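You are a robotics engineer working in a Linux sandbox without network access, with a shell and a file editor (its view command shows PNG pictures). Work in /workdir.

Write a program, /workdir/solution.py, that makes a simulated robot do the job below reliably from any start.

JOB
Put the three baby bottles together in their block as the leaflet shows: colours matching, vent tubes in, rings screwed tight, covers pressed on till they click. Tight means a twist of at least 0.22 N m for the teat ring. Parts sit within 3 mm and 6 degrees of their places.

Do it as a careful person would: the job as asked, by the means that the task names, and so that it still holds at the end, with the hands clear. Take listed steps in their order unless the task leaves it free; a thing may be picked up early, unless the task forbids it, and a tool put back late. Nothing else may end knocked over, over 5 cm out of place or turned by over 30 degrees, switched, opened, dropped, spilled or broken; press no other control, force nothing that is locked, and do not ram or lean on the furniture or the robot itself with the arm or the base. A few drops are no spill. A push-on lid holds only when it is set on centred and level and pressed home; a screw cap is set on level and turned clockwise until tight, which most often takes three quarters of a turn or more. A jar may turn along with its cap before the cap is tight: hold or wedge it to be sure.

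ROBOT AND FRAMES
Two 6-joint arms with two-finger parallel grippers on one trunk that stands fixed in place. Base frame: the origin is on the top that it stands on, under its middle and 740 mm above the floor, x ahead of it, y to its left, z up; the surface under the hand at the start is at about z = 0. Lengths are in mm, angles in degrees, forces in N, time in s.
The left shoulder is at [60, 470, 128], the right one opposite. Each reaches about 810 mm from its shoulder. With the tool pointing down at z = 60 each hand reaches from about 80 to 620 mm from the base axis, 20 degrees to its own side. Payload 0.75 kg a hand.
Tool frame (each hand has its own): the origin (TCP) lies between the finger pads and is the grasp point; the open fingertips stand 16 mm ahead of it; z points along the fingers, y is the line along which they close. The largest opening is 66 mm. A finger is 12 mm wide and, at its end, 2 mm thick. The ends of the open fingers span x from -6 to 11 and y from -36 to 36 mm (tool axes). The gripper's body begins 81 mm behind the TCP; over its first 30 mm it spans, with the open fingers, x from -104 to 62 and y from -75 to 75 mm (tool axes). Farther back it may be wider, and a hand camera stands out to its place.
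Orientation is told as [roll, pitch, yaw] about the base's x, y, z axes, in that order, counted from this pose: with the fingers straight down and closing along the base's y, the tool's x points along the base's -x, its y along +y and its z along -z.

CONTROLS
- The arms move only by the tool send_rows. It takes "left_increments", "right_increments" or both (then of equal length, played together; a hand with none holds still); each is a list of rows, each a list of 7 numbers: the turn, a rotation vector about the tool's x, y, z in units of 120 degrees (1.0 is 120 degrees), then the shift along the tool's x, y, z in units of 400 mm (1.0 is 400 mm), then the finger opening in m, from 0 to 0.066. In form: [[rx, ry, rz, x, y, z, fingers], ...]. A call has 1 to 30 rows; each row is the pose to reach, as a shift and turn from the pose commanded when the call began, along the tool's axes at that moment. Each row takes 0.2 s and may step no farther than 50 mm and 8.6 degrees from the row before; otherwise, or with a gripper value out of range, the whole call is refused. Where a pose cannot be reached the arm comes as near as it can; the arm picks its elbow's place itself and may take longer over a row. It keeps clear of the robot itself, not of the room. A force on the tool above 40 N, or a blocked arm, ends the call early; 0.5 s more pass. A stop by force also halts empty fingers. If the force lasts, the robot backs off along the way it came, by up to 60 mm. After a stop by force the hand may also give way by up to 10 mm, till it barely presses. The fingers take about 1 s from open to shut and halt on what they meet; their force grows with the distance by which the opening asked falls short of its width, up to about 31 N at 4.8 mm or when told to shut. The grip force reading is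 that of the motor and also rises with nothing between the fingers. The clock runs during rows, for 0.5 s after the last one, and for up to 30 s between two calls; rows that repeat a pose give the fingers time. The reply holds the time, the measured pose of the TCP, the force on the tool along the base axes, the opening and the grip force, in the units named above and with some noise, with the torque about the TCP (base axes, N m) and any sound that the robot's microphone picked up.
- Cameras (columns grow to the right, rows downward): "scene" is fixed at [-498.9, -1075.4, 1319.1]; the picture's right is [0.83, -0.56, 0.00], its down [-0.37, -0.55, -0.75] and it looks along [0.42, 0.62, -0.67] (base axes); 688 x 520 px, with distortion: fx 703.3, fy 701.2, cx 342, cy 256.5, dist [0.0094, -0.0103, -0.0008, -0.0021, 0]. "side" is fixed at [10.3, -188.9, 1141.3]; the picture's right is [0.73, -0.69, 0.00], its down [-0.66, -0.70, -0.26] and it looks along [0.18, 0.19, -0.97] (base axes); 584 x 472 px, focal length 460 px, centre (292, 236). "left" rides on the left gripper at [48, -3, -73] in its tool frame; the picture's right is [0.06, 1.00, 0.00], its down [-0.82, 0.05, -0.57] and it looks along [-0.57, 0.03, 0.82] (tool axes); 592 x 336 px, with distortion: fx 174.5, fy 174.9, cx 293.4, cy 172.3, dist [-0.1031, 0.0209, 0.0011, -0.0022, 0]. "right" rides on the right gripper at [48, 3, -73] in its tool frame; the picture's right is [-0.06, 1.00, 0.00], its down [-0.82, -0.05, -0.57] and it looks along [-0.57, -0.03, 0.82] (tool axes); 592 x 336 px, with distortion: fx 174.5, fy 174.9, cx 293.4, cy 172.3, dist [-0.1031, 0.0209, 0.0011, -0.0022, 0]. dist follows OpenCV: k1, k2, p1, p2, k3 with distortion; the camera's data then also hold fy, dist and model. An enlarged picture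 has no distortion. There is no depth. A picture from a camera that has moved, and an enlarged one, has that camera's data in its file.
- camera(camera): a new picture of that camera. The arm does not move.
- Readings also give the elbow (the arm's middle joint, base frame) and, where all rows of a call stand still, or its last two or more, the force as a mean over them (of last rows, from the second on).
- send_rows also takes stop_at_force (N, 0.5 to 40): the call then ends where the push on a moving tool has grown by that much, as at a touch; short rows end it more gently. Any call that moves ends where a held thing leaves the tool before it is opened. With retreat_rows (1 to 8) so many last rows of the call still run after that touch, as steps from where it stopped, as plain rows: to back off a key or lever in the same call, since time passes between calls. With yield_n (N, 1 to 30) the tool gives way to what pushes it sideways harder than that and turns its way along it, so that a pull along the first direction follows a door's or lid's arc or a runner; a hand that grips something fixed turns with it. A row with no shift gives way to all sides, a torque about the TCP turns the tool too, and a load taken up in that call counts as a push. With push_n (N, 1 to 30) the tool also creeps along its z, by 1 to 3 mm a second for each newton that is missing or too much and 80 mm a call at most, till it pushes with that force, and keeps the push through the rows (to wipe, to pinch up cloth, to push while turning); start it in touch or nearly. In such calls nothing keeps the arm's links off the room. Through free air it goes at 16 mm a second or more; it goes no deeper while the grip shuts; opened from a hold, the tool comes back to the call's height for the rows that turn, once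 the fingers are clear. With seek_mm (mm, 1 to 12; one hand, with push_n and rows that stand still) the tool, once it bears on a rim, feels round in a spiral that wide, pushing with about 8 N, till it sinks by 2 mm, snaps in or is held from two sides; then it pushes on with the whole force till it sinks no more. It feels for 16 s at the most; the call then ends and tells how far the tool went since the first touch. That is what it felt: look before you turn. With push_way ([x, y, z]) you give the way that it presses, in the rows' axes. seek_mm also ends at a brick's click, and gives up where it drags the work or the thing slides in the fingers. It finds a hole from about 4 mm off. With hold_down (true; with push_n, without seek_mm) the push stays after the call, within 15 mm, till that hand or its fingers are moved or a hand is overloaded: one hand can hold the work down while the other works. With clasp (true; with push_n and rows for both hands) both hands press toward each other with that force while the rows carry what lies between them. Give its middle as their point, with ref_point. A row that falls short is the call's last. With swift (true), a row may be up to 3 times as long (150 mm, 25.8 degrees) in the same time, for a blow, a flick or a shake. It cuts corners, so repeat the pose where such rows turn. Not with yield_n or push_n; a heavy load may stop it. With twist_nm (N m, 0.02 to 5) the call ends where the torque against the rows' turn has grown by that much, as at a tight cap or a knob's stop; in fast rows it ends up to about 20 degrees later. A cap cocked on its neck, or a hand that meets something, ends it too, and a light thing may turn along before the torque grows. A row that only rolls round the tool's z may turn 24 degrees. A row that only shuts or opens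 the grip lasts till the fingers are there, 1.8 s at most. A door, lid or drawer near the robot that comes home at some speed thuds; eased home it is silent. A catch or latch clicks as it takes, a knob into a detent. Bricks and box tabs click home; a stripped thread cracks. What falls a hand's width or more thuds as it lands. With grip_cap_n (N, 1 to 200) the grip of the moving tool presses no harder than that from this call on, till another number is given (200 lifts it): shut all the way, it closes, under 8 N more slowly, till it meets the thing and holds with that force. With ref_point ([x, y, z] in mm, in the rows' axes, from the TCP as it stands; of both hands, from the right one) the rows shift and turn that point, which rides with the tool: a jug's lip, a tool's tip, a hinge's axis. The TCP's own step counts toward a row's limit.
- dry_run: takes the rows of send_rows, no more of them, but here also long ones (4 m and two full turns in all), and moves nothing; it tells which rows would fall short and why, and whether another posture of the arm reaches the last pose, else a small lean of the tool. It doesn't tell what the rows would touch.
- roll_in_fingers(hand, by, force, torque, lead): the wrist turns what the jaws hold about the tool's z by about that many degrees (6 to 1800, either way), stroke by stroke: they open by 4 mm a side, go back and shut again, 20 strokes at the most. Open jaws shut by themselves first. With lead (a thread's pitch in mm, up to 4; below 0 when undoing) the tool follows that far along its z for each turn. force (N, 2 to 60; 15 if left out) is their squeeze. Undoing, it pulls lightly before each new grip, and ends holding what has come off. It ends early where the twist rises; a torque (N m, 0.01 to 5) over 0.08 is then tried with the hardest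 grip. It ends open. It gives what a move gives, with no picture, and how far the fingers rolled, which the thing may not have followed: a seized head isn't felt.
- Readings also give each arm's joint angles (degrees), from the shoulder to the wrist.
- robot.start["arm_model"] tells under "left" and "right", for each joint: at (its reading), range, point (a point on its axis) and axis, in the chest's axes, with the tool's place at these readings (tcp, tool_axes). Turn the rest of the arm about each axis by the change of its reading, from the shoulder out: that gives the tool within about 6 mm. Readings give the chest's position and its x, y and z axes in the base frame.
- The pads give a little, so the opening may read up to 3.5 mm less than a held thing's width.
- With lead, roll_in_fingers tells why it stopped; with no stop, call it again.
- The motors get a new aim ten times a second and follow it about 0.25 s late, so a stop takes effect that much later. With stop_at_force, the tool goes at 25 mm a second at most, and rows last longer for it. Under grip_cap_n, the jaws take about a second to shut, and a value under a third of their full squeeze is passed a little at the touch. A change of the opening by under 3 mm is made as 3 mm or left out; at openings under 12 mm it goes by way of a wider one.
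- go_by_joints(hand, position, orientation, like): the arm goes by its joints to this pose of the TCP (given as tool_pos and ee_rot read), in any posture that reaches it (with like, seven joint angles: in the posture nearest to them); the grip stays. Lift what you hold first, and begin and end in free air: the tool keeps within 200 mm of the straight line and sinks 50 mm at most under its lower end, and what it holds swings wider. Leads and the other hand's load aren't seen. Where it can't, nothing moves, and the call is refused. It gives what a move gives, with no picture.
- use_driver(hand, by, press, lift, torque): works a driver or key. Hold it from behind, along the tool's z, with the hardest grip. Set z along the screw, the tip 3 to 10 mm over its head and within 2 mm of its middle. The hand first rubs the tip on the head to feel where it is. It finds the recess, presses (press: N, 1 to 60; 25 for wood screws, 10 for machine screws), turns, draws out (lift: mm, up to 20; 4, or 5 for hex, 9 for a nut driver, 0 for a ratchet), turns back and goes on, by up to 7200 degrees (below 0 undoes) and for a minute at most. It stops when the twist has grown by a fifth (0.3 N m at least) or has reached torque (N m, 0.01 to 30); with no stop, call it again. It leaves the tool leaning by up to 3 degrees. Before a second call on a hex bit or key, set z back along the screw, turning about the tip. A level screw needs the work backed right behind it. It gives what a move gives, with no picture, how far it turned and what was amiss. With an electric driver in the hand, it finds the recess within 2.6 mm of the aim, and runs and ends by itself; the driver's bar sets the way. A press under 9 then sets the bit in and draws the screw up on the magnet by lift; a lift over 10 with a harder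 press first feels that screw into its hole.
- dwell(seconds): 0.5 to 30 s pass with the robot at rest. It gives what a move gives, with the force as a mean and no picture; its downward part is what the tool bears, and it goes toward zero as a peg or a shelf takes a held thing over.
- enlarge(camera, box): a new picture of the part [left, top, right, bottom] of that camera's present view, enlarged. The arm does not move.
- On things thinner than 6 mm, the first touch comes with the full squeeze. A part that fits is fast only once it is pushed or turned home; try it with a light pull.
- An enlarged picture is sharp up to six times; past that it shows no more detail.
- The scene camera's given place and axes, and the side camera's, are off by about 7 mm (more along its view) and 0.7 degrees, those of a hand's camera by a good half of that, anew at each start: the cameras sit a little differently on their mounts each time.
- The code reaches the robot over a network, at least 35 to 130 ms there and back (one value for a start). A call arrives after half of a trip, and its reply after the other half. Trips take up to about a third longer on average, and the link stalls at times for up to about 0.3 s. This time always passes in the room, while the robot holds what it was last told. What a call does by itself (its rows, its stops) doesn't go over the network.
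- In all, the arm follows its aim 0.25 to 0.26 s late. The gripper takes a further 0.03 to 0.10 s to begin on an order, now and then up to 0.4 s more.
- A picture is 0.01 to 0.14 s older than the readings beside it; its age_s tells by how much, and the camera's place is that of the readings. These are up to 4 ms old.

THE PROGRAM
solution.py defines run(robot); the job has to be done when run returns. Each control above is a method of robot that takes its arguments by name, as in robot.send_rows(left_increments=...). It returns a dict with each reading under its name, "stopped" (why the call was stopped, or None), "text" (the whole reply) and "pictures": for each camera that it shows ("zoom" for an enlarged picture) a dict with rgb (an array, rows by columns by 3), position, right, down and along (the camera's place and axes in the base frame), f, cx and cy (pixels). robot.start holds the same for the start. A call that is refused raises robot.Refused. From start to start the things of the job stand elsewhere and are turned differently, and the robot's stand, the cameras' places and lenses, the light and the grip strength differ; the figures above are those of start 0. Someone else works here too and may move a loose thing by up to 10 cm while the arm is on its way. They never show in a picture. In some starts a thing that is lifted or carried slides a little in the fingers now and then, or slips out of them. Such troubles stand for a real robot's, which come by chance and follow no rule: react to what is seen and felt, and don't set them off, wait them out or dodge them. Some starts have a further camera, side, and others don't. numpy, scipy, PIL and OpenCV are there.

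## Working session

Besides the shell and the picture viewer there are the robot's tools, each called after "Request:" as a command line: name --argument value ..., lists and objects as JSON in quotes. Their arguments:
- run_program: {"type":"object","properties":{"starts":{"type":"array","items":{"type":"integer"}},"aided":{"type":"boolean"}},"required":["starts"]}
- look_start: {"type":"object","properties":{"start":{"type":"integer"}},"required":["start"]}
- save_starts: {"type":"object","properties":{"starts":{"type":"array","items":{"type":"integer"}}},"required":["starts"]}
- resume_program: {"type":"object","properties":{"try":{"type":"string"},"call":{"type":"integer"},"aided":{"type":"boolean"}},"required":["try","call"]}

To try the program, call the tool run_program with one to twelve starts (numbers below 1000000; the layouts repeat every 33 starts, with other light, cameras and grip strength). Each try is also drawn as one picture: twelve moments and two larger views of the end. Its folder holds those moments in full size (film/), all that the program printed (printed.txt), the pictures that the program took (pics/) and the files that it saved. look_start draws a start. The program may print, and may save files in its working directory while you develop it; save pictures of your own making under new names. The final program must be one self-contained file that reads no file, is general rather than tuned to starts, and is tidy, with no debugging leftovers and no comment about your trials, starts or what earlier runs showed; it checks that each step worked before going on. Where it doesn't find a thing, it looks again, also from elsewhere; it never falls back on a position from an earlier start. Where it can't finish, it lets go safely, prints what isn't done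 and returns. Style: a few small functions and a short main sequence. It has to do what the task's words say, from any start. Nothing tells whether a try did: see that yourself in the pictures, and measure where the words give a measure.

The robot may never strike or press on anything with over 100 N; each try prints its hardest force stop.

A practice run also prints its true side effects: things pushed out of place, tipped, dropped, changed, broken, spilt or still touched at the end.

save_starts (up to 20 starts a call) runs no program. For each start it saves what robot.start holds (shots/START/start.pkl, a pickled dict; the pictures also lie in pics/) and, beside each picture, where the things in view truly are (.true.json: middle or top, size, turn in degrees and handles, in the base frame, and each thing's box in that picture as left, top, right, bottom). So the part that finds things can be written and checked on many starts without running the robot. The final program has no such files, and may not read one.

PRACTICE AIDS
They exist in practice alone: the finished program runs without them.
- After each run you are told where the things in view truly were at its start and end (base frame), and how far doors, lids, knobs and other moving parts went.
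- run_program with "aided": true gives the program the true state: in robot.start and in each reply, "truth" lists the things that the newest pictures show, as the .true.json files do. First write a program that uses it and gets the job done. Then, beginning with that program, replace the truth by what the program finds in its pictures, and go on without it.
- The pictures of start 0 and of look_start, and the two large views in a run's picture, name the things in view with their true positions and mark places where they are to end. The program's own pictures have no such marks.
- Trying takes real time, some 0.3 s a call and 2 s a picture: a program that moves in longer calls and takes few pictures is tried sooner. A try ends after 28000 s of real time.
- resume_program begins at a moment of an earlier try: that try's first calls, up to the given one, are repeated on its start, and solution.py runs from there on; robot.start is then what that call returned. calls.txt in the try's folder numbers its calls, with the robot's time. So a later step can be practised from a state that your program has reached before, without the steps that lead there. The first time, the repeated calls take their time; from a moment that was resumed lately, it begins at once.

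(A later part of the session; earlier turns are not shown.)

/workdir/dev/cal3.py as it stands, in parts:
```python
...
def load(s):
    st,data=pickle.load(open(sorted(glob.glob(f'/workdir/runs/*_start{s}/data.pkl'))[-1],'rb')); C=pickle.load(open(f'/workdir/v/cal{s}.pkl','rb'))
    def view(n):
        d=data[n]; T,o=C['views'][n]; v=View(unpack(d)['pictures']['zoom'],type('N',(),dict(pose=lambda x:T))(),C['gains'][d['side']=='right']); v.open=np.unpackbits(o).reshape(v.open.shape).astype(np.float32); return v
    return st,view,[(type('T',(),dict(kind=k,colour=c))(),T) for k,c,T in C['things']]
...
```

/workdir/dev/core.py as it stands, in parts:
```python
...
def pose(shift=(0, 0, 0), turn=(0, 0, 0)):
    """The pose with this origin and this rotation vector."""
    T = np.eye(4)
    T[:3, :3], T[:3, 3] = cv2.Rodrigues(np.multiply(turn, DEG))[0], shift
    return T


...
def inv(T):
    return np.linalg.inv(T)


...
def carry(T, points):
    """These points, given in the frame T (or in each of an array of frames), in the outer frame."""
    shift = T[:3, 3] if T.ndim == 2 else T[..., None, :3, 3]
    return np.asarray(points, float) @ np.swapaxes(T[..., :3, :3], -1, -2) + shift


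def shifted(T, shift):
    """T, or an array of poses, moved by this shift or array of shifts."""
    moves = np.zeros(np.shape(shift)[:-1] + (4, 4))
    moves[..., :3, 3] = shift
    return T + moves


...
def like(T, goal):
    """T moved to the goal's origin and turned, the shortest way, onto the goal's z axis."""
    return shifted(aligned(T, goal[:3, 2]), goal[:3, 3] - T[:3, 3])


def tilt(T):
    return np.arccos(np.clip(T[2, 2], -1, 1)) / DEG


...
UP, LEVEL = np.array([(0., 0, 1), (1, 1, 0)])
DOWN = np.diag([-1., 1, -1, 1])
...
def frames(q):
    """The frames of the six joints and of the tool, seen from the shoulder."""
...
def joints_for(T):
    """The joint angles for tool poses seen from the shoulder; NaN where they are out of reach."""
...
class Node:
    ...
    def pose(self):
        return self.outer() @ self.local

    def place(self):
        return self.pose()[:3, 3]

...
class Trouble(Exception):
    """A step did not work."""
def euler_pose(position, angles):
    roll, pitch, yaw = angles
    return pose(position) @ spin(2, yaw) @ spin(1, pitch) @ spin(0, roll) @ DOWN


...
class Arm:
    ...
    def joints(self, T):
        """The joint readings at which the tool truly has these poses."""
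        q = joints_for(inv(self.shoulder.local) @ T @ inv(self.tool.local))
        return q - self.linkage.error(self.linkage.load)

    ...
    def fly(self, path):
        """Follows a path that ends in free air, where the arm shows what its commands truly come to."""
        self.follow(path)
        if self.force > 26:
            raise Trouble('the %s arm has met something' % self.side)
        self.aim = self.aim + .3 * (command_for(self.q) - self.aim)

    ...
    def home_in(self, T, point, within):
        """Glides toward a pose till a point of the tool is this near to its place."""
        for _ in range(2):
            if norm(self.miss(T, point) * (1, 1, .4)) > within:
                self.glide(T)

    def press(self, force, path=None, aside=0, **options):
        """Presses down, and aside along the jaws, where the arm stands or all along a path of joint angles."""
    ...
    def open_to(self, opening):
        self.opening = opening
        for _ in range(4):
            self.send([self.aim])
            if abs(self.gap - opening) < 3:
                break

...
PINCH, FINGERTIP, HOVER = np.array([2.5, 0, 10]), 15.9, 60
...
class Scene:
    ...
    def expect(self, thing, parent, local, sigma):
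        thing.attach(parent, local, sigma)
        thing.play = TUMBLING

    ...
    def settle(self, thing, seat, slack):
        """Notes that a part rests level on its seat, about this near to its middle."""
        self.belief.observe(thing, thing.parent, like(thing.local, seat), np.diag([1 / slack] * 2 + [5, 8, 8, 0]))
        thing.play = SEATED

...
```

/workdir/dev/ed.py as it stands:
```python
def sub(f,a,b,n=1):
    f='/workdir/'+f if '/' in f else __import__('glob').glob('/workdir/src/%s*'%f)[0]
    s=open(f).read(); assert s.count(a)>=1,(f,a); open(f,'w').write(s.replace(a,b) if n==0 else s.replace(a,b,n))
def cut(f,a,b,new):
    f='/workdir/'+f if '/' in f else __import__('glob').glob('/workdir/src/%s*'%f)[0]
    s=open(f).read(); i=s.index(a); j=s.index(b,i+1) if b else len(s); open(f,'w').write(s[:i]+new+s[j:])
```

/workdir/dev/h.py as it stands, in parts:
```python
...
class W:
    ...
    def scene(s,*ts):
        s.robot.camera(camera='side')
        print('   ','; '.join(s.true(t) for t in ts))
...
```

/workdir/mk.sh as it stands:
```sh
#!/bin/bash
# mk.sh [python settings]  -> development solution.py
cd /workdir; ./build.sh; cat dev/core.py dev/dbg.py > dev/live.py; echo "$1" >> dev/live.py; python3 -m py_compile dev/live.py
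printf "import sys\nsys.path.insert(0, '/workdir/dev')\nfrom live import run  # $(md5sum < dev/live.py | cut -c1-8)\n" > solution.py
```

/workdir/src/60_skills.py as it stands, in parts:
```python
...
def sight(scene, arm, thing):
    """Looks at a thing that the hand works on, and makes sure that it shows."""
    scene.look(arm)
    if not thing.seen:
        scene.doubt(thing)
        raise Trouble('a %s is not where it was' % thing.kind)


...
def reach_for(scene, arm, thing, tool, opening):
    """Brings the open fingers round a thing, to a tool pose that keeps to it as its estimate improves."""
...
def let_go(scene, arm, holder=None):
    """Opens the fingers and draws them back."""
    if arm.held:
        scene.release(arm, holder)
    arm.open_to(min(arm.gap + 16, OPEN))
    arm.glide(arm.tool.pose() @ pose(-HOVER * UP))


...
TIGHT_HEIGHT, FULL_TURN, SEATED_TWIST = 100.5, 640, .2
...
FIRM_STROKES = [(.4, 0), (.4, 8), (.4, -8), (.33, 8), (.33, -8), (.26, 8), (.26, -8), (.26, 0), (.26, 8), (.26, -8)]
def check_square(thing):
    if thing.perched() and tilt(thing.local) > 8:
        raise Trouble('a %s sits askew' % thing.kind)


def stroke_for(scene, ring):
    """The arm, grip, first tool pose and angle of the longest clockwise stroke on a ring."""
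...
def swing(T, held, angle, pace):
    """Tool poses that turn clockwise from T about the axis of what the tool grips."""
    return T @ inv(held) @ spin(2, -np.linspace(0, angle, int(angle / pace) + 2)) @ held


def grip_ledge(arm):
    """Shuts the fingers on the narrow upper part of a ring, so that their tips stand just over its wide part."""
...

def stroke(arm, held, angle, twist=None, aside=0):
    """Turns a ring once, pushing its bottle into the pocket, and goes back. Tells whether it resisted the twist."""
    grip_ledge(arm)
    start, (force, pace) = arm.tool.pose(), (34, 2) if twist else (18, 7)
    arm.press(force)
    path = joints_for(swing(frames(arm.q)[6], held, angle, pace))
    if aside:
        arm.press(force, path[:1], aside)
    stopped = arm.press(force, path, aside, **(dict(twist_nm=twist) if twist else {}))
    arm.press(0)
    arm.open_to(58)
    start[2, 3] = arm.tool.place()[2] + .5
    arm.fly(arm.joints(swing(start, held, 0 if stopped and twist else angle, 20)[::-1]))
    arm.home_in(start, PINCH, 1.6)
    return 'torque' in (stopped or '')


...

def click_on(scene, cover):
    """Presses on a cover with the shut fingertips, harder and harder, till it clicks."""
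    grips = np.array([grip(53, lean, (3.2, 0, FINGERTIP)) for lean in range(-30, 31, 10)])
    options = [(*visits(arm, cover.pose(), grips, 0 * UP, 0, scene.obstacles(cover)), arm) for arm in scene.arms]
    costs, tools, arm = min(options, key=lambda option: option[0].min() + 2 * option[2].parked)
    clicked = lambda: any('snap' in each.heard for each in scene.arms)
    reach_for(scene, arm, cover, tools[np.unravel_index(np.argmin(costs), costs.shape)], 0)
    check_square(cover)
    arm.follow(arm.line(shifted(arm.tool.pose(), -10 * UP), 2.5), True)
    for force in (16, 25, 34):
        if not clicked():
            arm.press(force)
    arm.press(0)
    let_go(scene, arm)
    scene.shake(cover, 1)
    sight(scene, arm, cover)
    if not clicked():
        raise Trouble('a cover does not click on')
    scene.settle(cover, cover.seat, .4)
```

View /workdir/v/a.png

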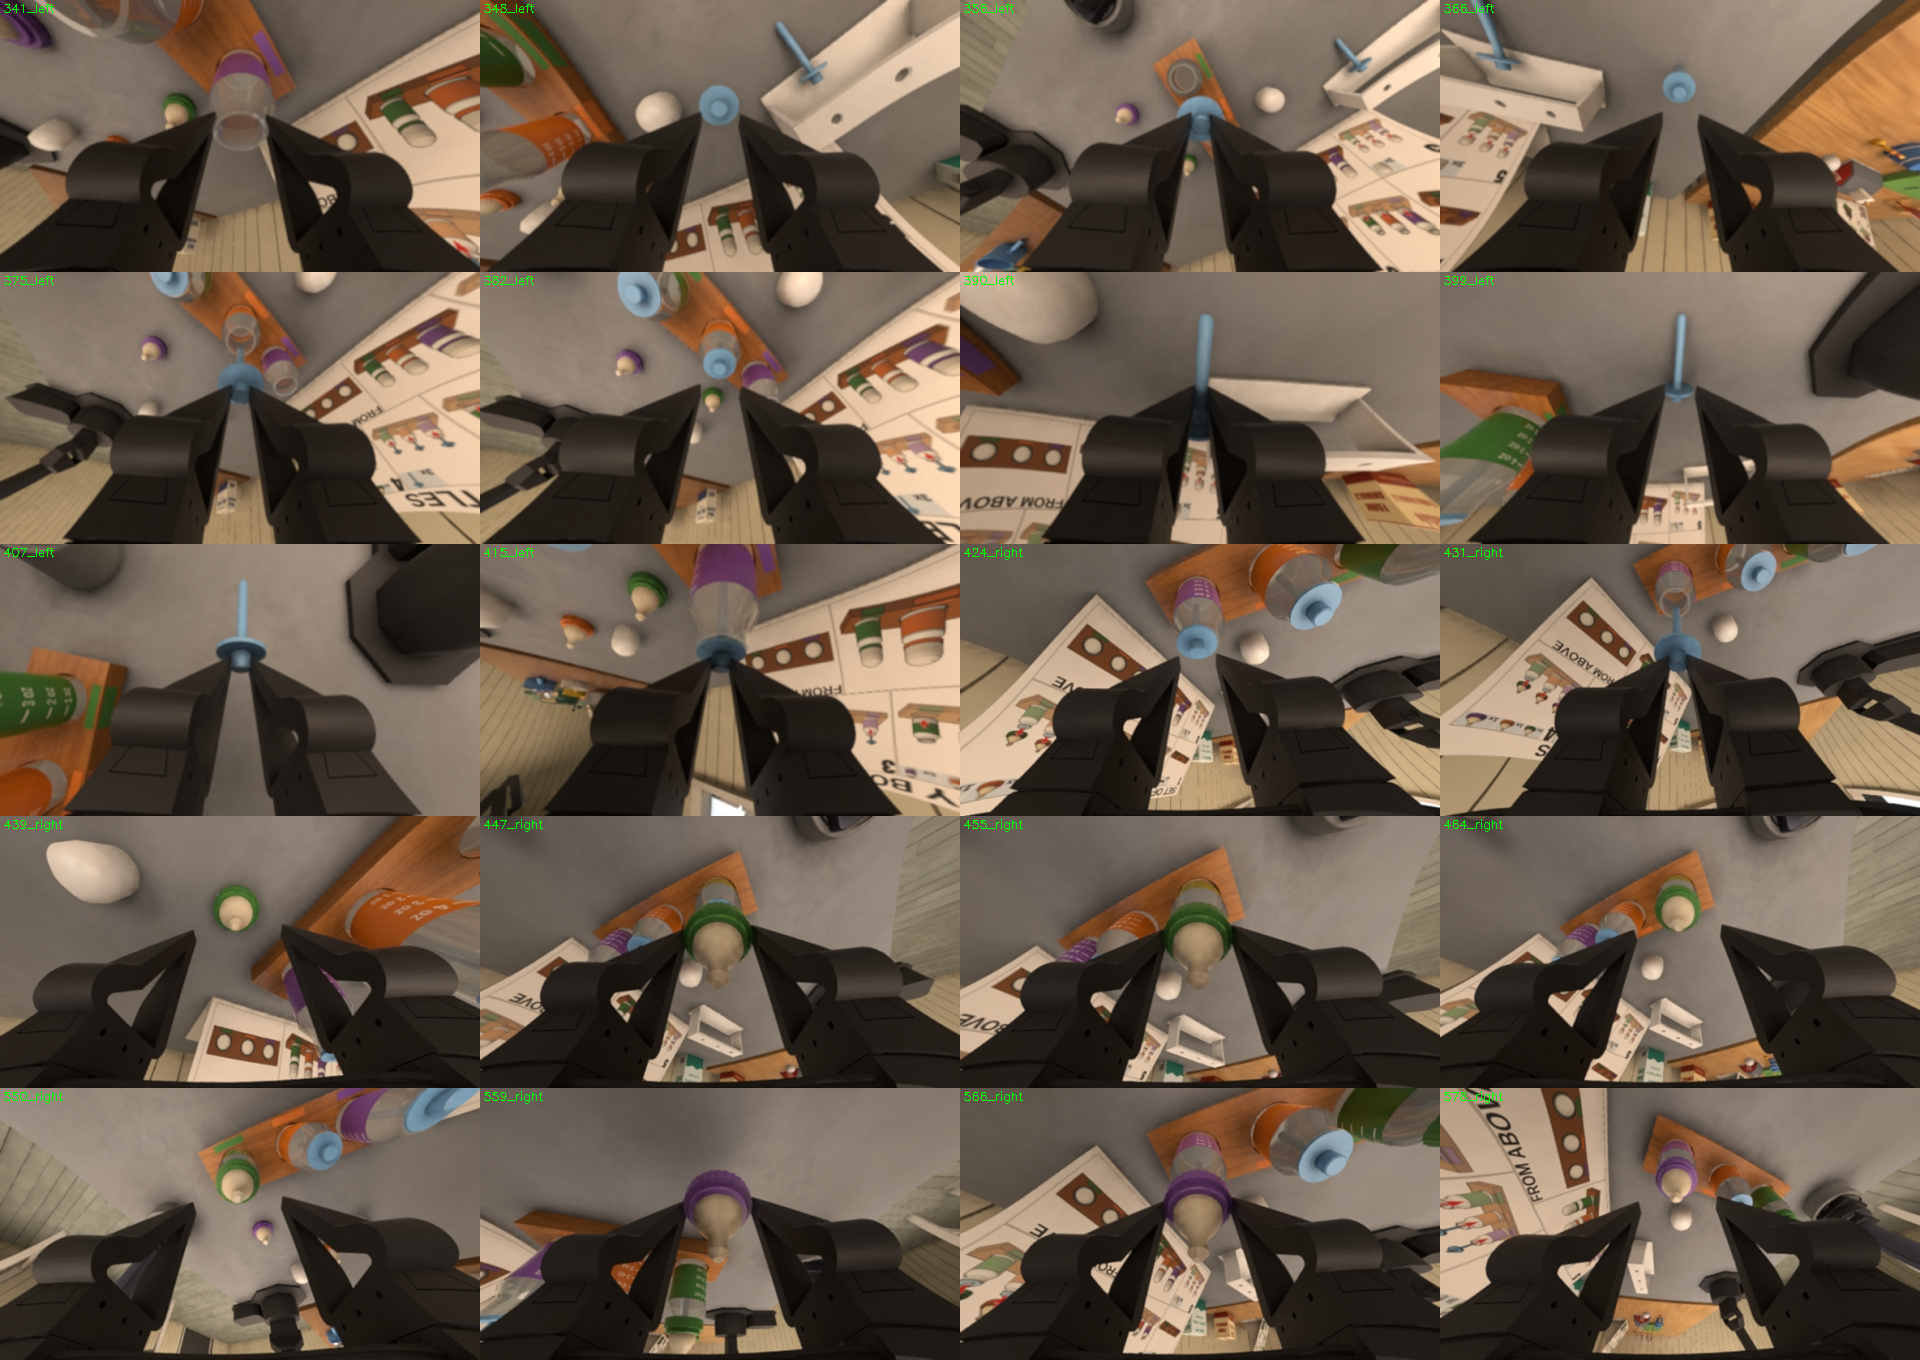

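```bash
cd /workdir; cat dev/t72.py; export OMP_NUM_THREADS=1 OPENBLAS_NUM_THREADS=1; python3 dev/t72.py $(ls runs | grep '^04[4-7]_\|^052_' | while read r; do [ -f runs/$r/rec.pkl ] && echo $r; done) 2>&1 | cut -c1-260
```

```text
import pickle,sys,re,numpy as np
for run in sys.argv[1:]:
    s,rec,ev=pickle.load(open('/workdir/runs/%s/rec.pkl'%run,'rb')); out=[]; last=0
    def near(r,p,nm): return min([u for u in r.get('truth') or [] if u['name']==nm],key=lambda u:np.hypot(*(np.array(u['centre'])-p)[:2]),default=dict(yaw=np.nan,tilt=0))
    yaws=lambda r,p:np.array([near(r,p,'teat ring')['yaw'],near(r,p,'vented bottle')['yaw']])
    for i,(nm,k,r) in enumerate(rec):
        if 'twist_nm' in k:
            side='left' if 'left_increments' in k else 'right'; p=np.array(r[side+'_tool_pos']); b=rec[i-1][2]
            d=(yaws(r,p)-yaws(b,p)+180)%360-180
            out.append('%s%.2f %s Tz%.2f>%.2f Fz%.0f +%.0f/%.0f t%d'%('\n  #%d '%(i+1) if i-last>25 else '',k['twist_nm'],'STOP' if 'torque' in (r['stopped'] or '') else 'force' if r['stopped'] else 'free',b[side+'_torque'][2],r[side+'_torque'][2],b[side+'_wrist_force'][2],d[1]-d[0],-d[1],near(r,p,'vented bottle')['tilt'])); last=i
    print(run,' | '.join(out))
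044_start47 
  #228 0.40 free Tz-0.01>0.31 Fz28 +8/27 t1 | 0.40 free Tz0.04>0.28 Fz27 +1/31 t3 | 0.40 free Tz-0.31>0.47 Fz32 +2/27 t2 | 0.33 STOP Tz0.01>-0.11 Fz29 +0/6 t1 | 0.33 STOP Tz-0.26>-0.14 Fz36 +0/6 t1 | 
  #315 0.40 free Tz-0.03>0.46 Fz28 +4/30 t1 | 0.40 STOP Tz-0.07>-0.13 Fz28 +1/5 t5 | 0.40 free Tz-0.17>0.57 Fz35 +5/15 t0 | 0.33 free Tz0.06>0.42 Fz30 +1/33 t1 | 0.33 STOP Tz-0.07>-0.13 Fz33 +0/8 t1 | 
  #407 0.40 free Tz-0.05>0.38 Fz26 +2/32 t0 | 0.40 STOP Tz0.03>-0.10 Fz29 +2/6 t1 | 0.40 STOP Tz-0.14>-0.12 Fz36 +0/7 t1
044_start48 
  #237 0.40 free Tz0.02>0.51 Fz28 +3/32 t0 | 0.40 free Tz0.09>0.38 Fz33 +6/30 t1 | 0.40 STOP Tz-0.09>-0.11 Fz24 +1/5 t1 | 0.33 free Tz0.17>0.39 Fz35 +1/34 t1 | 0.33 STOP Tz-0.05>-0.07 Fz35 +0/6 t1 | 
  #334 0.40 free Tz-0.02>0.50 Fz30 +3/32 t0 | 0.40 STOP Tz0.01>-0.06 Fz30 +1/5 t2 | 0.40 force Tz-0.23>-0.04 Fz34 +1/7 t1 | 0.33 STOP Tz0.07>-0.17 Fz32 +3/10 t1 | 
  #420 0.40 free Tz-0.02>0.34 Fz25 +6/27 t0 | 0.40 free Tz0.07>0.30 Fz28 +3/23 t1 | 0.40 STOP Tz-0.15>-0.11 Fz28 +1/19 t0 | 0.33 STOP Tz0.05>-0.14 Fz32 +0/3 t1
044_start50 
  #235 0.40 free Tz-0.06>0.39 Fz27 +3/31 t0 | 0.40 STOP Tz0.02>-0.10 Fz32 +1/4 t2 | 0.40 STOP Tz-0.11>-0.14 Fz30 +1/20 t1 | 
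  #313 0.40 free Tz-0.09>0.31 Fz25 +2/31 t0 | 0.40 free Tz0.11>0.47 Fz28 +6/16 t1 | 0.40 STOP Tz-0.03>-0.10 Fz32 +0/4 t1 | 0.33 free Tz0.10>0.33 Fz27 +1/33 t1 | 0.33 STOP Tz0.01>-0.11 Fz28 +1/3 t1 | 
  #410 0.40 free Tz0.02>0.35 Fz26 +2/32 t0 | 0.40 STOP Tz0.04>-0.07 Fz30 +2/6 t1 | 0.40 STOP Tz-0.19>-0.10 Fz35 +1/7 t1
044_start51 
  #341 0.40 free Tz0.05>0.40 Fz32 +4/31 t0 | 0.40 STOP Tz0.01>-0.09 Fz34 +5/5 t1 | 0.40 force Tz-0.08>-0.06 Fz33 +0/4 t1 | 0.40 free Tz0.02>0.38 Fz27 +2/33 t0 | 0.40 STOP Tz-0.09>-0.08 Fz24 +0/5 t1 | 0.40 STOP Tz-0.08>-0.09 Fz36 +1/6 t2 | 
  #463 0.40 free Tz-0.07>0.46 Fz25 +2/23 t0 | 0.40 STOP Tz-0.07>-0.10 Fz34 +5/24 t1 | 0.40 STOP Tz-0.15>-0.14 Fz38 +1/20 t1 | 
  #677 0.40 free Tz-0.06>0.18 Fz27 +34/-0 t0 | 0.40 free Tz-0.03>0.12 Fz29 +35/1 t1 | 0.40 free Tz0.05>0.19 Fz29 +37/-2 t0 | 0.33 free Tz-0.03>0.16 Fz28 +35/1 t1 | 0.33 free Tz-0.01>0.18 Fz30 +34/1 t1 | 0.26 free Tz0.01>0.13 Fz27 +37/-1 t1 | 0.26 free Tz-0.04>
044_start52 
  #268 0.40 free Tz0.00>0.36 Fz30 +3/31 t0 | 0.40 STOP Tz0.02>-0.17 Fz29 +1/4 t2 | 0.40 STOP Tz-0.05>-0.09 Fz32 +6/27 t1 | 
  #347 0.40 free Tz-0.01>0.40 Fz27 +2/32 t1 | 0.40 STOP Tz-0.06>-0.17 Fz25 +0/1 t1 | 0.40 STOP Tz0.00>-0.09 Fz32 +2/14 t2 | 
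  #422 0.40 free Tz-0.04>0.45 Fz30 +2/32 t0 | 0.40 STOP Tz-0.01>0.00 Fz31 +1/3 t0 | 0.40 STOP Tz-0.11>-0.13 Fz32 +6/13 t1
044_start53 
  #240 0.40 free Tz-0.07>0.46 Fz30 +7/27 t0 | 0.40 free Tz0.13>0.43 Fz32 +3/28 t3 | 0.40 free Tz-0.14>0.50 Fz32 +0/31 t0 | 0.33 STOP Tz0.07>-0.09 Fz22 +0/4 t1 | 0.33 STOP Tz-0.19>-0.07 Fz33 +1/5 t1 | 
  #326 0.40 free Tz-0.02>0.37 Fz28 +1/32 t0 | 0.40 STOP Tz-0.01>-0.07 Fz29 +5/4 t2 | 0.40 force Tz-0.24>-0.13 Fz39 +0/1 t1 | 0.33 STOP Tz0.03>-0.08 Fz32 +0/5 t0 | 
  #427 0.40 free Tz-0.01>0.47 Fz26 +6/28 t0 | 0.40 free Tz-0.01>0.41 Fz26 +1/33 t0 | 0.40 free Tz0.15>0.54 Fz31 +2/17 t3 | 0.40 free Tz-0.17>0.40 Fz30 +0/30 t1 | 0.33 STOP Tz0.07>-0.08 Fz33 +0/3 t2 | 0.33 STOP Tz-0.21>-0.12 Fz35 +0/6 t1
045_start55 
  #317 0.20 STOP Tz0.05>-0.13 Fz27 +2/19 t0 | 0.40 STOP Tz0.01>-0.12 Fz28 +2/8 t0 | 0.40 STOP Tz-0.01>-0.11 Fz26 +1/6 t0 | 
  #399 0.20 STOP Tz-0.03>-0.07 Fz27 +1/1 t0 | 0.40 free Tz-0.07>0.42 Fz30 +3/30 t0 | 0.40 free Tz-0.02>0.43 Fz31 +4/30 t0 | 0.40 STOP Tz-0.08>-0.07 Fz34 +1/5 t1 | 0.33 free Tz0.15>0.49 Fz31 +1/32 t0 | 0.33 STOP Tz-0.10>-0.13 Fz35 +0/3 t1 | 
  #497 0.20 STOP Tz-0.10>-0.10 Fz26 +2/1 t0 | 0.40 free Tz-0.16>0.39 Fz32 +3/32 t0 | 0.40 STOP Tz-0.01>-0.14 Fz30 +1/3 t1 | 0.40 STOP Tz-0.33>-0.11 Fz32 +1/9 t2
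045_start56 
  #360 0.20 free Tz-0.11>0.38 Fz32 +3/42 t0 | 0.20 STOP Tz0.03>-0.10 Fz29 +1/45 t0 | 0.40 free Tz0.03>0.38 Fz29 +1/26 t0 | 0.40 STOP Tz0.03>-0.10 Fz30 +2/7 t2 | 0.40 free Tz-0.03>0.53 Fz33 +2/31 t1 | 0.33 STOP Tz0.09>-0.09 Fz29 +0/3 t2 | 
  #500 0.20 STOP Tz0.05>-0.10 Fz29 +5/3 t0 | 0.40 free Tz0.02>0.42 Fz28 +4/31 t1 | 0.40 STOP Tz0.03>-0.10 Fz31 +0/6 t2 | 0.40 free Tz-0.11>0.46 Fz34 +2/25 t1 | 0.33 STOP Tz0.11>-0.10 Fz28 +0/13 t2 | 
  #592 0.20 free Tz-0.03>0.32 Fz30 +2/47 t0 | 0.20 STOP Tz-0.01>-0.10 Fz30 +0/1 t0 | 0.40 free Tz-0.14>0.38 Fz34 +1/30 t1 | 0.40 STOP Tz0.00>-0.08 Fz30 +4/3 t1 | 0.40 free Tz-0.10>0.46 Fz32 +2/31 t1 | 0.33 STOP Tz0.12>-0.03 Fz26 +0/6 t2
045_start84 
  #256 0.20 free Tz-0.09>0.40 Fz26 +2/46 t0 | 0.20 free Tz-0.04>0.44 Fz26 +5/43 t0 | 0.20 free Tz-0.02>0.42 Fz26 +1/48 t0 | 0.20 STOP Tz-0.07>-0.09 Fz24 +0/3 t0 | 0.40 free Tz-0.08>0.40 Fz28 +1/27 t1 | 0.40 free Tz-0.12>0.35 Fz23 +1/34 t2 | 0.40 free Tz0.04>0.
  #394 0.20 STOP Tz-0.03>-0.08 Fz24 +1/8 t0 | 0.40 free Tz0.02>0.32 Fz28 +0/34 t0 | 0.40 free Tz0.14>0.57 Fz29 +6/26 t0 | 0.40 STOP Tz-0.17>-0.10 Fz33 +2/17 t1 | 0.33 STOP Tz0.08>-0.09 Fz33 +1/5 t0 | 
  #487 0.20 STOP Tz-0.06>-0.19 Fz30 +1/1 t0 | 0.40 free Tz-0.10>0.39 Fz27 +2/32 t0 | 0.40 STOP Tz0.05>-0.11 Fz29 +4/6 t1 | 0.40 STOP Tz-0.06>-0.14 Fz30 +1/14 t1
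047_start201 
047_start203 
  #357 0.20 free Tz-0.05>0.44 Fz23 +4/44 t0 | 0.20 free Tz0.00>0.38 Fz27 +1/48 t0 | 0.20 free Tz-0.08>0.40 Fz32 +2/47 t0 | 0.20 free Tz-0.02>0.39 Fz24 +1/48 t0 | 0.20 STOP Tz-0.01>-0.16 Fz27 +1/6 t0 | 0.40 free Tz-0.03>0.51 Fz27 +1/34 t1 | 0.40 STOP Tz-0.02>-0
  #471 0.20 STOP Tz0.03>-0.15 Fz24 +1/21 t0 | 0.40 free Tz0.02>0.34 Fz24 +5/30 t0 | 0.40 free Tz0.07>0.43 Fz29 +2/27 t1 | 0.40 STOP Tz-0.20>-0.12 Fz34 +1/16 t1 | 0.33 STOP Tz0.06>-0.08 Fz31 +1/3 t1 | 
  #572 0.20 STOP Tz-0.09>-0.11 Fz25 +2/3 t0 | 0.40 free Tz0.01>0.34 Fz29 +2/33 t0 | 0.40 free Tz0.11>0.48 Fz29 +6/26 t0 | 0.40 STOP Tz-0.15>-0.10 Fz30 +1/18 t1 | 0.33 STOP Tz0.02>-0.07 Fz31 +1/4 t1
047_start226 
052_start325 
  #239 0.20 STOP Tz0.03>-0.10 Fz29 +2/29 t0 | 0.40 free Tz0.04>0.34 Fz27 +1/34 t0 | 0.40 free Tz0.06>0.53 Fz29 +2/31 t1 | 0.40 STOP Tz0.02>-0.10 Fz24 +0/8 t1 | 0.33 STOP Tz0.02>-0.09 Fz32 +0/2 t1 | 
  #344 0.20 STOP Tz-0.01>-0.14 Fz29 +2/34 t0 | 0.40 free Tz0.02>0.33 Fz28 +5/29 t0 | 0.40 STOP Tz0.03>-0.11 Fz26 +1/20 t1 | 0.40 STOP Tz-0.14>-0.09 Fz32 +1/5 t1 | 
  #433 0.20 free Tz-0.06>0.35 Fz30 +6/42 t0 | 0.20 STOP Tz0.01>-0.16 Fz28 +0/3 t0 | 0.40 free Tz-0.04>0.45 Fz26 +1/33 t0 | 0.40 STOP Tz0.05>-0.07 Fz28 +0/5 t1 | 0.40 free Tz-0.13>0.46 Fz34 +2/31 t2 | 0.33 STOP Tz0.02>-0.10 Fz27 +0/6 t7
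052_start501 
052_start502 
```

Request:
save_starts --starts '[671,681]'

```text
shots/671: start.pkl, pics/000_scene.true.json, pics/000_right.true.json, pics/000_left.true.json, pics/000_side.true.json
shots/681: start.pkl, pics/000_scene.true.json, pics/000_right.true.json, pics/000_left.true.json, pics/000_side.true.json
```

```bash
cd /workdir; cat > dev/t79.py <<'E'
"""drift of the hand against the ring from stroke to stroke, in the tool's axes"""
import pickle,sys,numpy as np
sys.path.insert(0,'/workdir/dev')
from core import *
for run in sys.argv[1:]:
    s,rec,ev=pickle.load(open('/workdir/runs/%s/rec.pkl'%run,'rb')); out=[]; last=-99
    for i,(nm,k,r) in enumerate(rec):
        if nm=='send_rows' and k.get('grip_cap_n')==200:
            side='left' if 'left_increments' in k else 'right'; T=euler_pose(r[side+'_tool_pos'],r[side+'_ee_rot']); gap=r[side+'_finger_gap']
            L=[u for u in r.get('truth') or [] if u['name']=='teat ring' and u['centre'][2]>120 and np.hypot(*(np.array(u['centre'])-T[:3,3])[:2])<30]
            if not L or T[2,3]<115 or tilt(T@DOWN)>30: continue
            off=carry(inv(T),L[0]['centre'])
            if i-last>25: out.append('\n  #%d t%.0f'%(i+1,tilt(T@DOWN))); off0=off
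            out.append('%+.0f,%+.0f,%+.0f g%.0f'%(*(off-off0),gap)); last=i
    print(run,' | '.join(out))
E
python3 dev/t79.py $(ls runs | grep '^04[4-7]_\|^052_' | while read r; do [ -f runs/$r/rec.pkl ] && echo $r; done) 2>&1 | sed 's/ | /|/g' | cut -c1-250; ls runs/049_start325 runs/050_start325 | head -30
```

```text
044_start47 
  #206 t1|+0,+0,+0 g42|-4,-0,-0 g41|+0,-0,+1 g32|+0,-1,-3 g41|-2,-1,-1 g41|+0,-1,-2 g41|-0,+0,-3 g41|+5,-1,-6 g47|+3,-0,-3 g41|
  #296 t1|+0,+0,+0 g41|-1,+0,-1 g41|+0,-0,-1 g41|-1,-1,-1 g41|-1,-0,-2 g42|-2,+0,-6 g47|-2,+0,-4 g41|-2,+0,-4 g41|
  #388 t1|+0,+0,+0 g41|+2,-0,+0 g41|+1,-0,-1 g42|+1,-1,-1 g42|+2,+0,-2 g41
044_start48 
  #217 t3|+0,+0,+0 g42|-1,+1,-1 g42|-2,+0,-1 g41|-2,+0,-3 g41|-1,+1,-2 g41|-1,+0,-5 g49|+1,+0,-5 g49|+1,+0,-4 g47|+2,+1,+2 g41|+1,-0,-1 g42|
  #315 t1|+0,+0,+0 g42|-0,+0,-0 g42|-1,+1,+0 g41|-1,+0,+0 g41|+0,+1,-2 g42|-7,+0,-6 g47|+1,+0,-3 g41|
  #398 t1|+0,+0,+0 g41|+1,+0,+1 g41|+0,-0,+2 g30|+2,+0,-2 g42|+6,-1,-4 g44|+3,+0,-2 g41|+3,-0,-4 g42
044_start50 
  #216 t4|+0,+0,+0 g42|-0,+0,-1 g42|-1,+0,+0 g40|-1,+1,-0 g41|+1,+1,-2 g42|
  #294 t0|+0,+0,+0 g40|-5,-0,-0 g40|-5,+1,-0 g42|-6,+1,+2 g31|-5,+1,-2 g42|-7,+1,-3 g41|-7,+0,-7 g48|-4,-1,-4 g44|-5,-1,-2 g41|
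  #391 t1|+0,+0,+0 g40|+2,+0,+1 g41|-1,+0,+1 g40|-0,+0,+1 g40|+3,+1,-2 g42
044_start51 
  #319 t1|+0,+0,+0 g41|+2,+0,+3 g30|+1,+0,-4 g41|+0,+1,-3 g42|+2,+1,-4 g42|+4,+0,-6 g47|+2,+0,-3 g41|+1,-2,-5 g44|-0,+1,+2 g30|+1,+1,-3 g41|+1,+0,-5 g41|+1,+0,-7 g48|+3,+0,-4 g42|
  #444 t0|+0,+0,+0 g41|-0,+0,-1 g41|-1,-1,+0 g42|-1,+0,-2 g41|-3,-0,-3 g47|+0,+0,-0 g41|
  #657 t1|+0,+0,+0 g44|-1,-3,-0 g41|-1,-4,+1 g42|-1,-3,+1 g42|-4,-3,+0 g41|-1,-4,-0 g41|-0,-4,+2 g42|-1,-4,+3 g42|-2,-4,+4 g41|-3,-4,+3 g41|-3,-4,+1 g41
044_start52 
  #248 t0|+0,+0,+0 g42|-1,-0,+1 g41|+4,-0,+0 g42|+2,-0,-2 g42|+3,-1,-6 g49|+3,-0,-3 g42|
  #328 t0|+0,+0,+0 g42|+6,-0,+1 g41|+1,+0,-0 g42|+2,-0,-1 g42|+2,-0,+1 g42|
  #403 t0|+0,+0,+0 g42|+2,-1,-0 g41|+2,-0,+0 g42|-0,-0,-1 g42|+1,-1,-3 g41
044_start53 
  #217 t2|+0,+0,+0 g42|-2,-0,+1 g41|-3,-1,+3 g32|-2,-1,-1 g41|-0,-1,-1 g41|+0,-1,-1 g42|-1,-0,-3 g41|-5,-1,-5 g47|+2,-0,-4 g41|
  #307 t1|+0,+0,+0 g41|-1,+1,+0 g40|-0,+1,+1 g41|+1,+0,+3 g32|-0,+0,-1 g42|+5,+1,-2 g41|+1,+1,-5 g47|+2,+0,-4 g47|+2,+1,-2 g41|
  #399 t3|+0,+0,+0 g30|+0,-1,-5 g41|-1,-0,+2 g30|-0,-1,+0 g30|-0,+0,-6 g41|+1,-0,-6 g42|-1,-1,-5 g42|+1,+0,-1 g32|+1,-0,-3 g42|+4,+0,-3 g42|+5,-0,-3 g41|+4,+1,-3 g41|+7,+0,-5 g41
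045_start55 
  #295 t2|+0,+0,+0 g29|+0,-0,-4 g41|+0,+0,-4 g41|+1,-1,-5 g41|-1,-1,-8 g47|+1,-0,-7 g41|+2,-0,-10 g48|+4,-1,-10 g48|+5,+0,-7 g42|
  #380 t2|+0,+0,+0 g41|-2,+0,+1 g41|-1,+0,-0 g41|-0,+1,-2 g41|-4,+1,-4 g47|-2,+1,-2 g41|+3,+2,-4 g44|+3,-2,-3 g44|-4,+0,-5 g47|+0,-0,-3 g41|
  #478 t2|+0,+0,+0 g41|-1,+0,+0 g41|-0,-0,-1 g41|+1,-0,-1 g42|+1,-1,-2 g42|+3,-0,-5 g47|+3,-0,-2 g41
045_start56 
  #335 t3|+0,+0,+0 g30|+1,+0,-4 g41|+2,+0,-0 g32|+3,+1,-5 g41|+1,+0,-4 g41|+1,+1,-4 g41|+0,-0,-5 g42|+4,+0,-7 g41|+4,+1,-8 g47|+3,+1,-6 g41|+3,+0,-7 g41|
  #469 t3|+0,+0,+0 g41|+2,+0,+5 g28|+1,+1,+2 g30|+1,+0,+3 g30|+1,+0,-2 g42|+4,+1,-5 g47|+1,+1,-3 g41|+5,-1,-4 g44|+0,+0,-5 g47|+3,+0,-1 g41|+4,+1,-0 g41|+4,+1,-2 g41|
  #573 t3|+0,+0,+0 g41|-2,-0,+0 g41|-0,-0,+0 g42|+2,-0,-1 g41|+3,+2,-4 g44|+1,-0,-7 g48|+2,+0,-3 g41|+8,+0,-6 g47|+3,-1,-4 g41|+6,+0,-5 g47|+4,-0,-3 g41
045_start84 
  #231 t1|+0,+0,+0 g32|+0,+1,-3 g41|+1,+0,+1 g30|+1,-0,-4 g41|+2,+1,-3 g42|+1,+1,-0 g30|-1,-0,-0 g30|-2,+0,-5 g41|+6,+1,-4 g42|-4,+0,-8 g48|-5,-0,-6 g41|-8,+0,-6 g39|-6,+0,-9 g47|-6,+0,-4 g40|-5,+0,-4 g40|-5,+1,-5 g40|-7,-0,-3 g39|-12,-0,-2 g37|-11,-
  #375 t1|+0,+0,+0 g41|-1,-1,-1 g41|+1,-0,-1 g41|+2,-0,-4 g42|+4,-0,-4 g41|+3,+0,-4 g41|+3,-1,-4 g42|
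  #467 t1|+0,+0,+0 g41|+2,+0,+2 g41|+2,+0,+1 g42|+3,+1,-2 g42|+2,+0,-3 g41|+2,+0,-3 g42
047_start201 
047_start203 
  #329 t1|+0,+0,+0 g41|-3,+1,-5 g47|-1,+0,+4 g30|-1,+0,-1 g41|+0,+1,-0 g41|-2,+1,-2 g41|-0,+0,-2 g41|-3,+1,-2 g42|-2,+0,-2 g41|-2,-2,-4 g46|-1,+0,-1 g42|-0,+1,-3 g42|+0,-0,-6 g48|+0,+0,-3 g42|
  #449 t2|+0,+0,+0 g31|+0,-0,-4 g42|+2,+1,-5 g42|+1,+1,-5 g41|-2,+0,-7 g47|+0,+0,-5 g41|-1,+0,-5 g41|+0,+1,-7 g47|+2,+1,-3 g41|+1,+1,-5 g42|
  #552 t1|+0,+0,+0 g42|-2,+0,-2 g42|-3,+1,-3 g41|-1,+1,-4 g41|-1,+0,-4 g41|-5,+0,-6 g47|-1,+1,-2 g41|-2,+0,-4 g42
047_start226 
052_start325 
  #216 t2|+0,+0,+0 g41|-0,-0,+4 g29|+1,-0,-2 g41|-2,-0,-1 g42|-1,-0,-2 g42|-5,-0,-5 g47|-2,-1,-3 g41|-1,+0,-4 g41|+2,+0,-4 g41|
  #324 t1|+0,+0,+0 g42|-0,+0,-0 g42|-1,+0,-0 g41|-0,+0,-4 g48|-1,+0,-1 g41|-5,-0,-3 g47|+0,+0,-1 g41|+0,+0,-1 g42|
  #414 t1|+0,+0,+0 g41|+3,+0,-2 g41|+3,+0,-1 g41|+3,+1,-2 g41|+3,+0,-3 g41|+4,+0,-6 g47|+4,+0,-2 g41|+6,+0,-7 g48|+6,+1,-5 g47|+6,+1,-3 g41|+3,+3,-4 g44
052_start501 
052_start502 
runs/049_start325:
calls.txt
film
film.png
pics
printed.txt
solution.py

runs/050_start325:
calls.txt
film
film.png
pics
printed.txt
solution.py
```

```bash
cd /workdir; python3 - <<'E'
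import pickle,glob,numpy as np
g=[]
for f in glob.glob('runs/04[4-7]_*/rec.pkl')+glob.glob('runs/052_*/rec.pkl'):
    s,rec,ev=pickle.load(open(f,'rb'))
    for nm,k,r in rec:
        if nm=='send_rows' and k.get('grip_cap_n')==200:
            side='left' if 'left_increments' in k else 'right'
            if r[side+'_tool_pos'][2]>125 and 38<r[side+'_finger_gap']<47: g.append(r[side+'_finger_gap'])
h,e=np.histogram(g,np.arange(38,47.1,.5)); print(dict(zip(e.tolist(),h.tolist())))
E
cd dev; python3 - <<'E'
from ed import *
cut('60','def stroke(arm, held','def click_on','''def stroke(scene, arm, ring, held, stance, angle, twist=None, aside=0):
    """Turns a ring once, pushing its bottle into the pocket, then goes back and centres the hand on it anew.

    The stance is the stroke's first tool pose, about the ring's place. Tells whether the ring resisted the twist.
    """
    force, pace = (34, 2) if twist else (18, 7)
    grip_ledge(arm)
    arm.press(force)
    path = joints_for(swing(frames(arm.q)[6], held, angle, pace))
    if aside:
        arm.press(force, path[:1], aside)
    stopped = arm.press(force, path, aside, **(dict(twist_nm=twist) if twist else {}))
    arm.press(0)
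    arm.open_to(58)
    arm.fly(arm.joints(swing(shifted(stance, ring.place()), held, 0 if stopped and twist else angle, 20)[::-1]))
    scene.expect(ring, ring.parent, ring.local, [1.5, 1.5, 2, 1.5, 1.5, 1])
    sight(scene, arm, ring)
    arm.home_in(shifted(stance, ring.place()), PINCH, 1.3)
    return 'torque' in (stopped or '')


def screw(scene, ring):
    """Turns a ring down its thread, and on till it has twice withstood more than the twist of a tight one."""
    if not ring.turned:
        scene.settle(ring, ring.seat, 1)
    arm, held, tool, span = stroke_for(scene, ring)
    turn = functools.partial(stroke, scene, arm, ring, held, shifted(tool, -ring.place()))
    reach_for(scene, arm, ring, tool, 58)
    check_square(ring)
    while ring.turned < FULL_TURN:
        angle = min(span, FULL_TURN - ring.turned)
        ring.turned += angle
        turn(angle)
    for _ in range(10):
        if turn(min(span, 50), SEATED_TWIST):
            break
    withstood = 0
    for twist, aside in FIRM_STROKES:
        withstood += withstood < 2 and turn(36, twist, aside)
    scene.expect(ring, ring.parent, like(ring.local, pose(TIGHT_HEIGHT * UP)), [.7, .7, 2.5, 2, 2, 1])
    let_go(scene, arm)
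    sight(scene, arm, ring)
    if withstood < 2 or ring.local[2, 3] > TIGHT_HEIGHT + 4 or tilt(ring.local) > 5:
        raise Trouble('a ring is not tight')
    scene.settle(ring, pose(TIGHT_HEIGHT * UP), .4)


''')
E
cd ..; cat dev/ed.py; sed -n '/^def grip_ledge/,/^def click_on/p' src/60_skills.py
```

```text
{38.0: 0, 38.5: 1, 39.0: 1, 39.5: 0, 40.0: 3, 40.5: 99, 41.0: 43, 41.5: 47, 42.0: 25, 42.5: 0, 43.0: 0, 43.5: 1, 44.0: 9, 44.5: 0, 45.0: 0, 45.5: 1, 46.0: 0, 46.5: 1}
def sub(f,a,b,n=1):
    f='/workdir/'+f if '/' in f else __import__('glob').glob('/workdir/src/%s*'%f)[0]
    s=open(f).read(); assert s.count(a)>=1,(f,a); open(f,'w').write(s.replace(a,b) if n==0 else s.replace(a,b,n))
def cut(f,a,b,new):
    f='/workdir/'+f if '/' in f else __import__('glob').glob('/workdir/src/%s*'%f)[0]
    s=open(f).read(); i=s.index(a); j=s.index(b,i+1) if b else len(s); open(f,'w').write(s[:i]+new+s[j:])
def grip_ledge(arm):
    """Shuts the fingers on the narrow upper part of a ring, so that their tips stand just over its wide part."""
    for _ in range(5):
        arm.shut(200)
        if 39 < arm.gap < 45.5:
            return
        T = shifted(arm.tool.pose(), (3.5 if arm.gap > 42 else -3.5) * UP)
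        arm.open_to(58)
        arm.glide(T)
    raise Trouble('the fingers missed a ring')


def stroke(scene, arm, ring, held, stance, angle, twist=None, aside=0):
    """Turns a ring once, pushing its bottle into the pocket, then goes back and centres the hand on it anew.

    The stance is the stroke's first tool pose, about the ring's place. Tells whether the ring resisted the twist.
    """
    force, pace = (34, 2) if twist else (18, 7)
    grip_ledge(arm)
    arm.press(force)
    path = joints_for(swing(frames(arm.q)[6], held, angle, pace))
    if aside:
        arm.press(force, path[:1], aside)
    stopped = arm.press(force, path, aside, **(dict(twist_nm=twist) if twist else {}))
    arm.press(0)
    arm.open_to(58)
    arm.fly(arm.joints(swing(shifted(stance, ring.place()), held, 0 if stopped and twist else angle, 20)[::-1]))
    scene.expect(ring, ring.parent, ring.local, [1.5, 1.5, 2, 1.5, 1.5, 1])
    sight(scene, arm, ring)
    arm.home_in(shifted(stance, ring.place()), PINCH, 1.3)
    return 'torque' in (stopped or '')


def screw(scene, ring):
    """Turns a ring down its thread, and on till it has twice withstood more than the twist of a tight one."""
    if not ring.turned:
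        scene.settle(ring, ring.seat, 1)
    arm, held, tool, span = stroke_for(scene, ring)
    turn = functools.partial(stroke, scene, arm, ring, held, shifted(tool, -ring.place()))
    reach_for(scene, arm, ring, tool, 58)
    check_square(ring)
    while ring.turned < FULL_TURN:
        angle = min(span, FULL_TURN - ring.turned)
        ring.turned += angle
        turn(angle)
    for _ in range(10):
        if turn(min(span, 50), SEATED_TWIST):
            break
    withstood = 0
    for twist, aside in FIRM_STROKES:
        withstood += withstood < 2 and turn(36, twist, aside)
    scene.expect(ring, ring.parent, like(ring.local, pose(TIGHT_HEIGHT * UP)), [.7, .7, 2.5, 2, 2, 1])
    let_go(scene, arm)
    sight(scene, arm, ring)
    if withstood < 2 or ring.local[2, 3] > TIGHT_HEIGHT + 4 or tilt(ring.local) > 5:
        raise Trouble('a ring is not tight')
    scene.settle(ring, pose(TIGHT_HEIGHT * UP), .4)


def click_on(scene, cover):
```

```bash
cd /workdir/dev; python3 - <<'E'
from ed import *
sub('60','if 39 < arm.gap < 45.5:','if 39.5 < arm.gap < 43.4:')
E
cd ..; ./mk.sh "CAP=1000; STOP=9"; python3 dev/lint.py
```

```text
long route 27
unused def run
long scan 26
long follow 27
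unused local read_marks votes
unused local read_marks votes
unused name votes 1226
unused name votes 1231
undefined set()
long lines [] lines 1784
```

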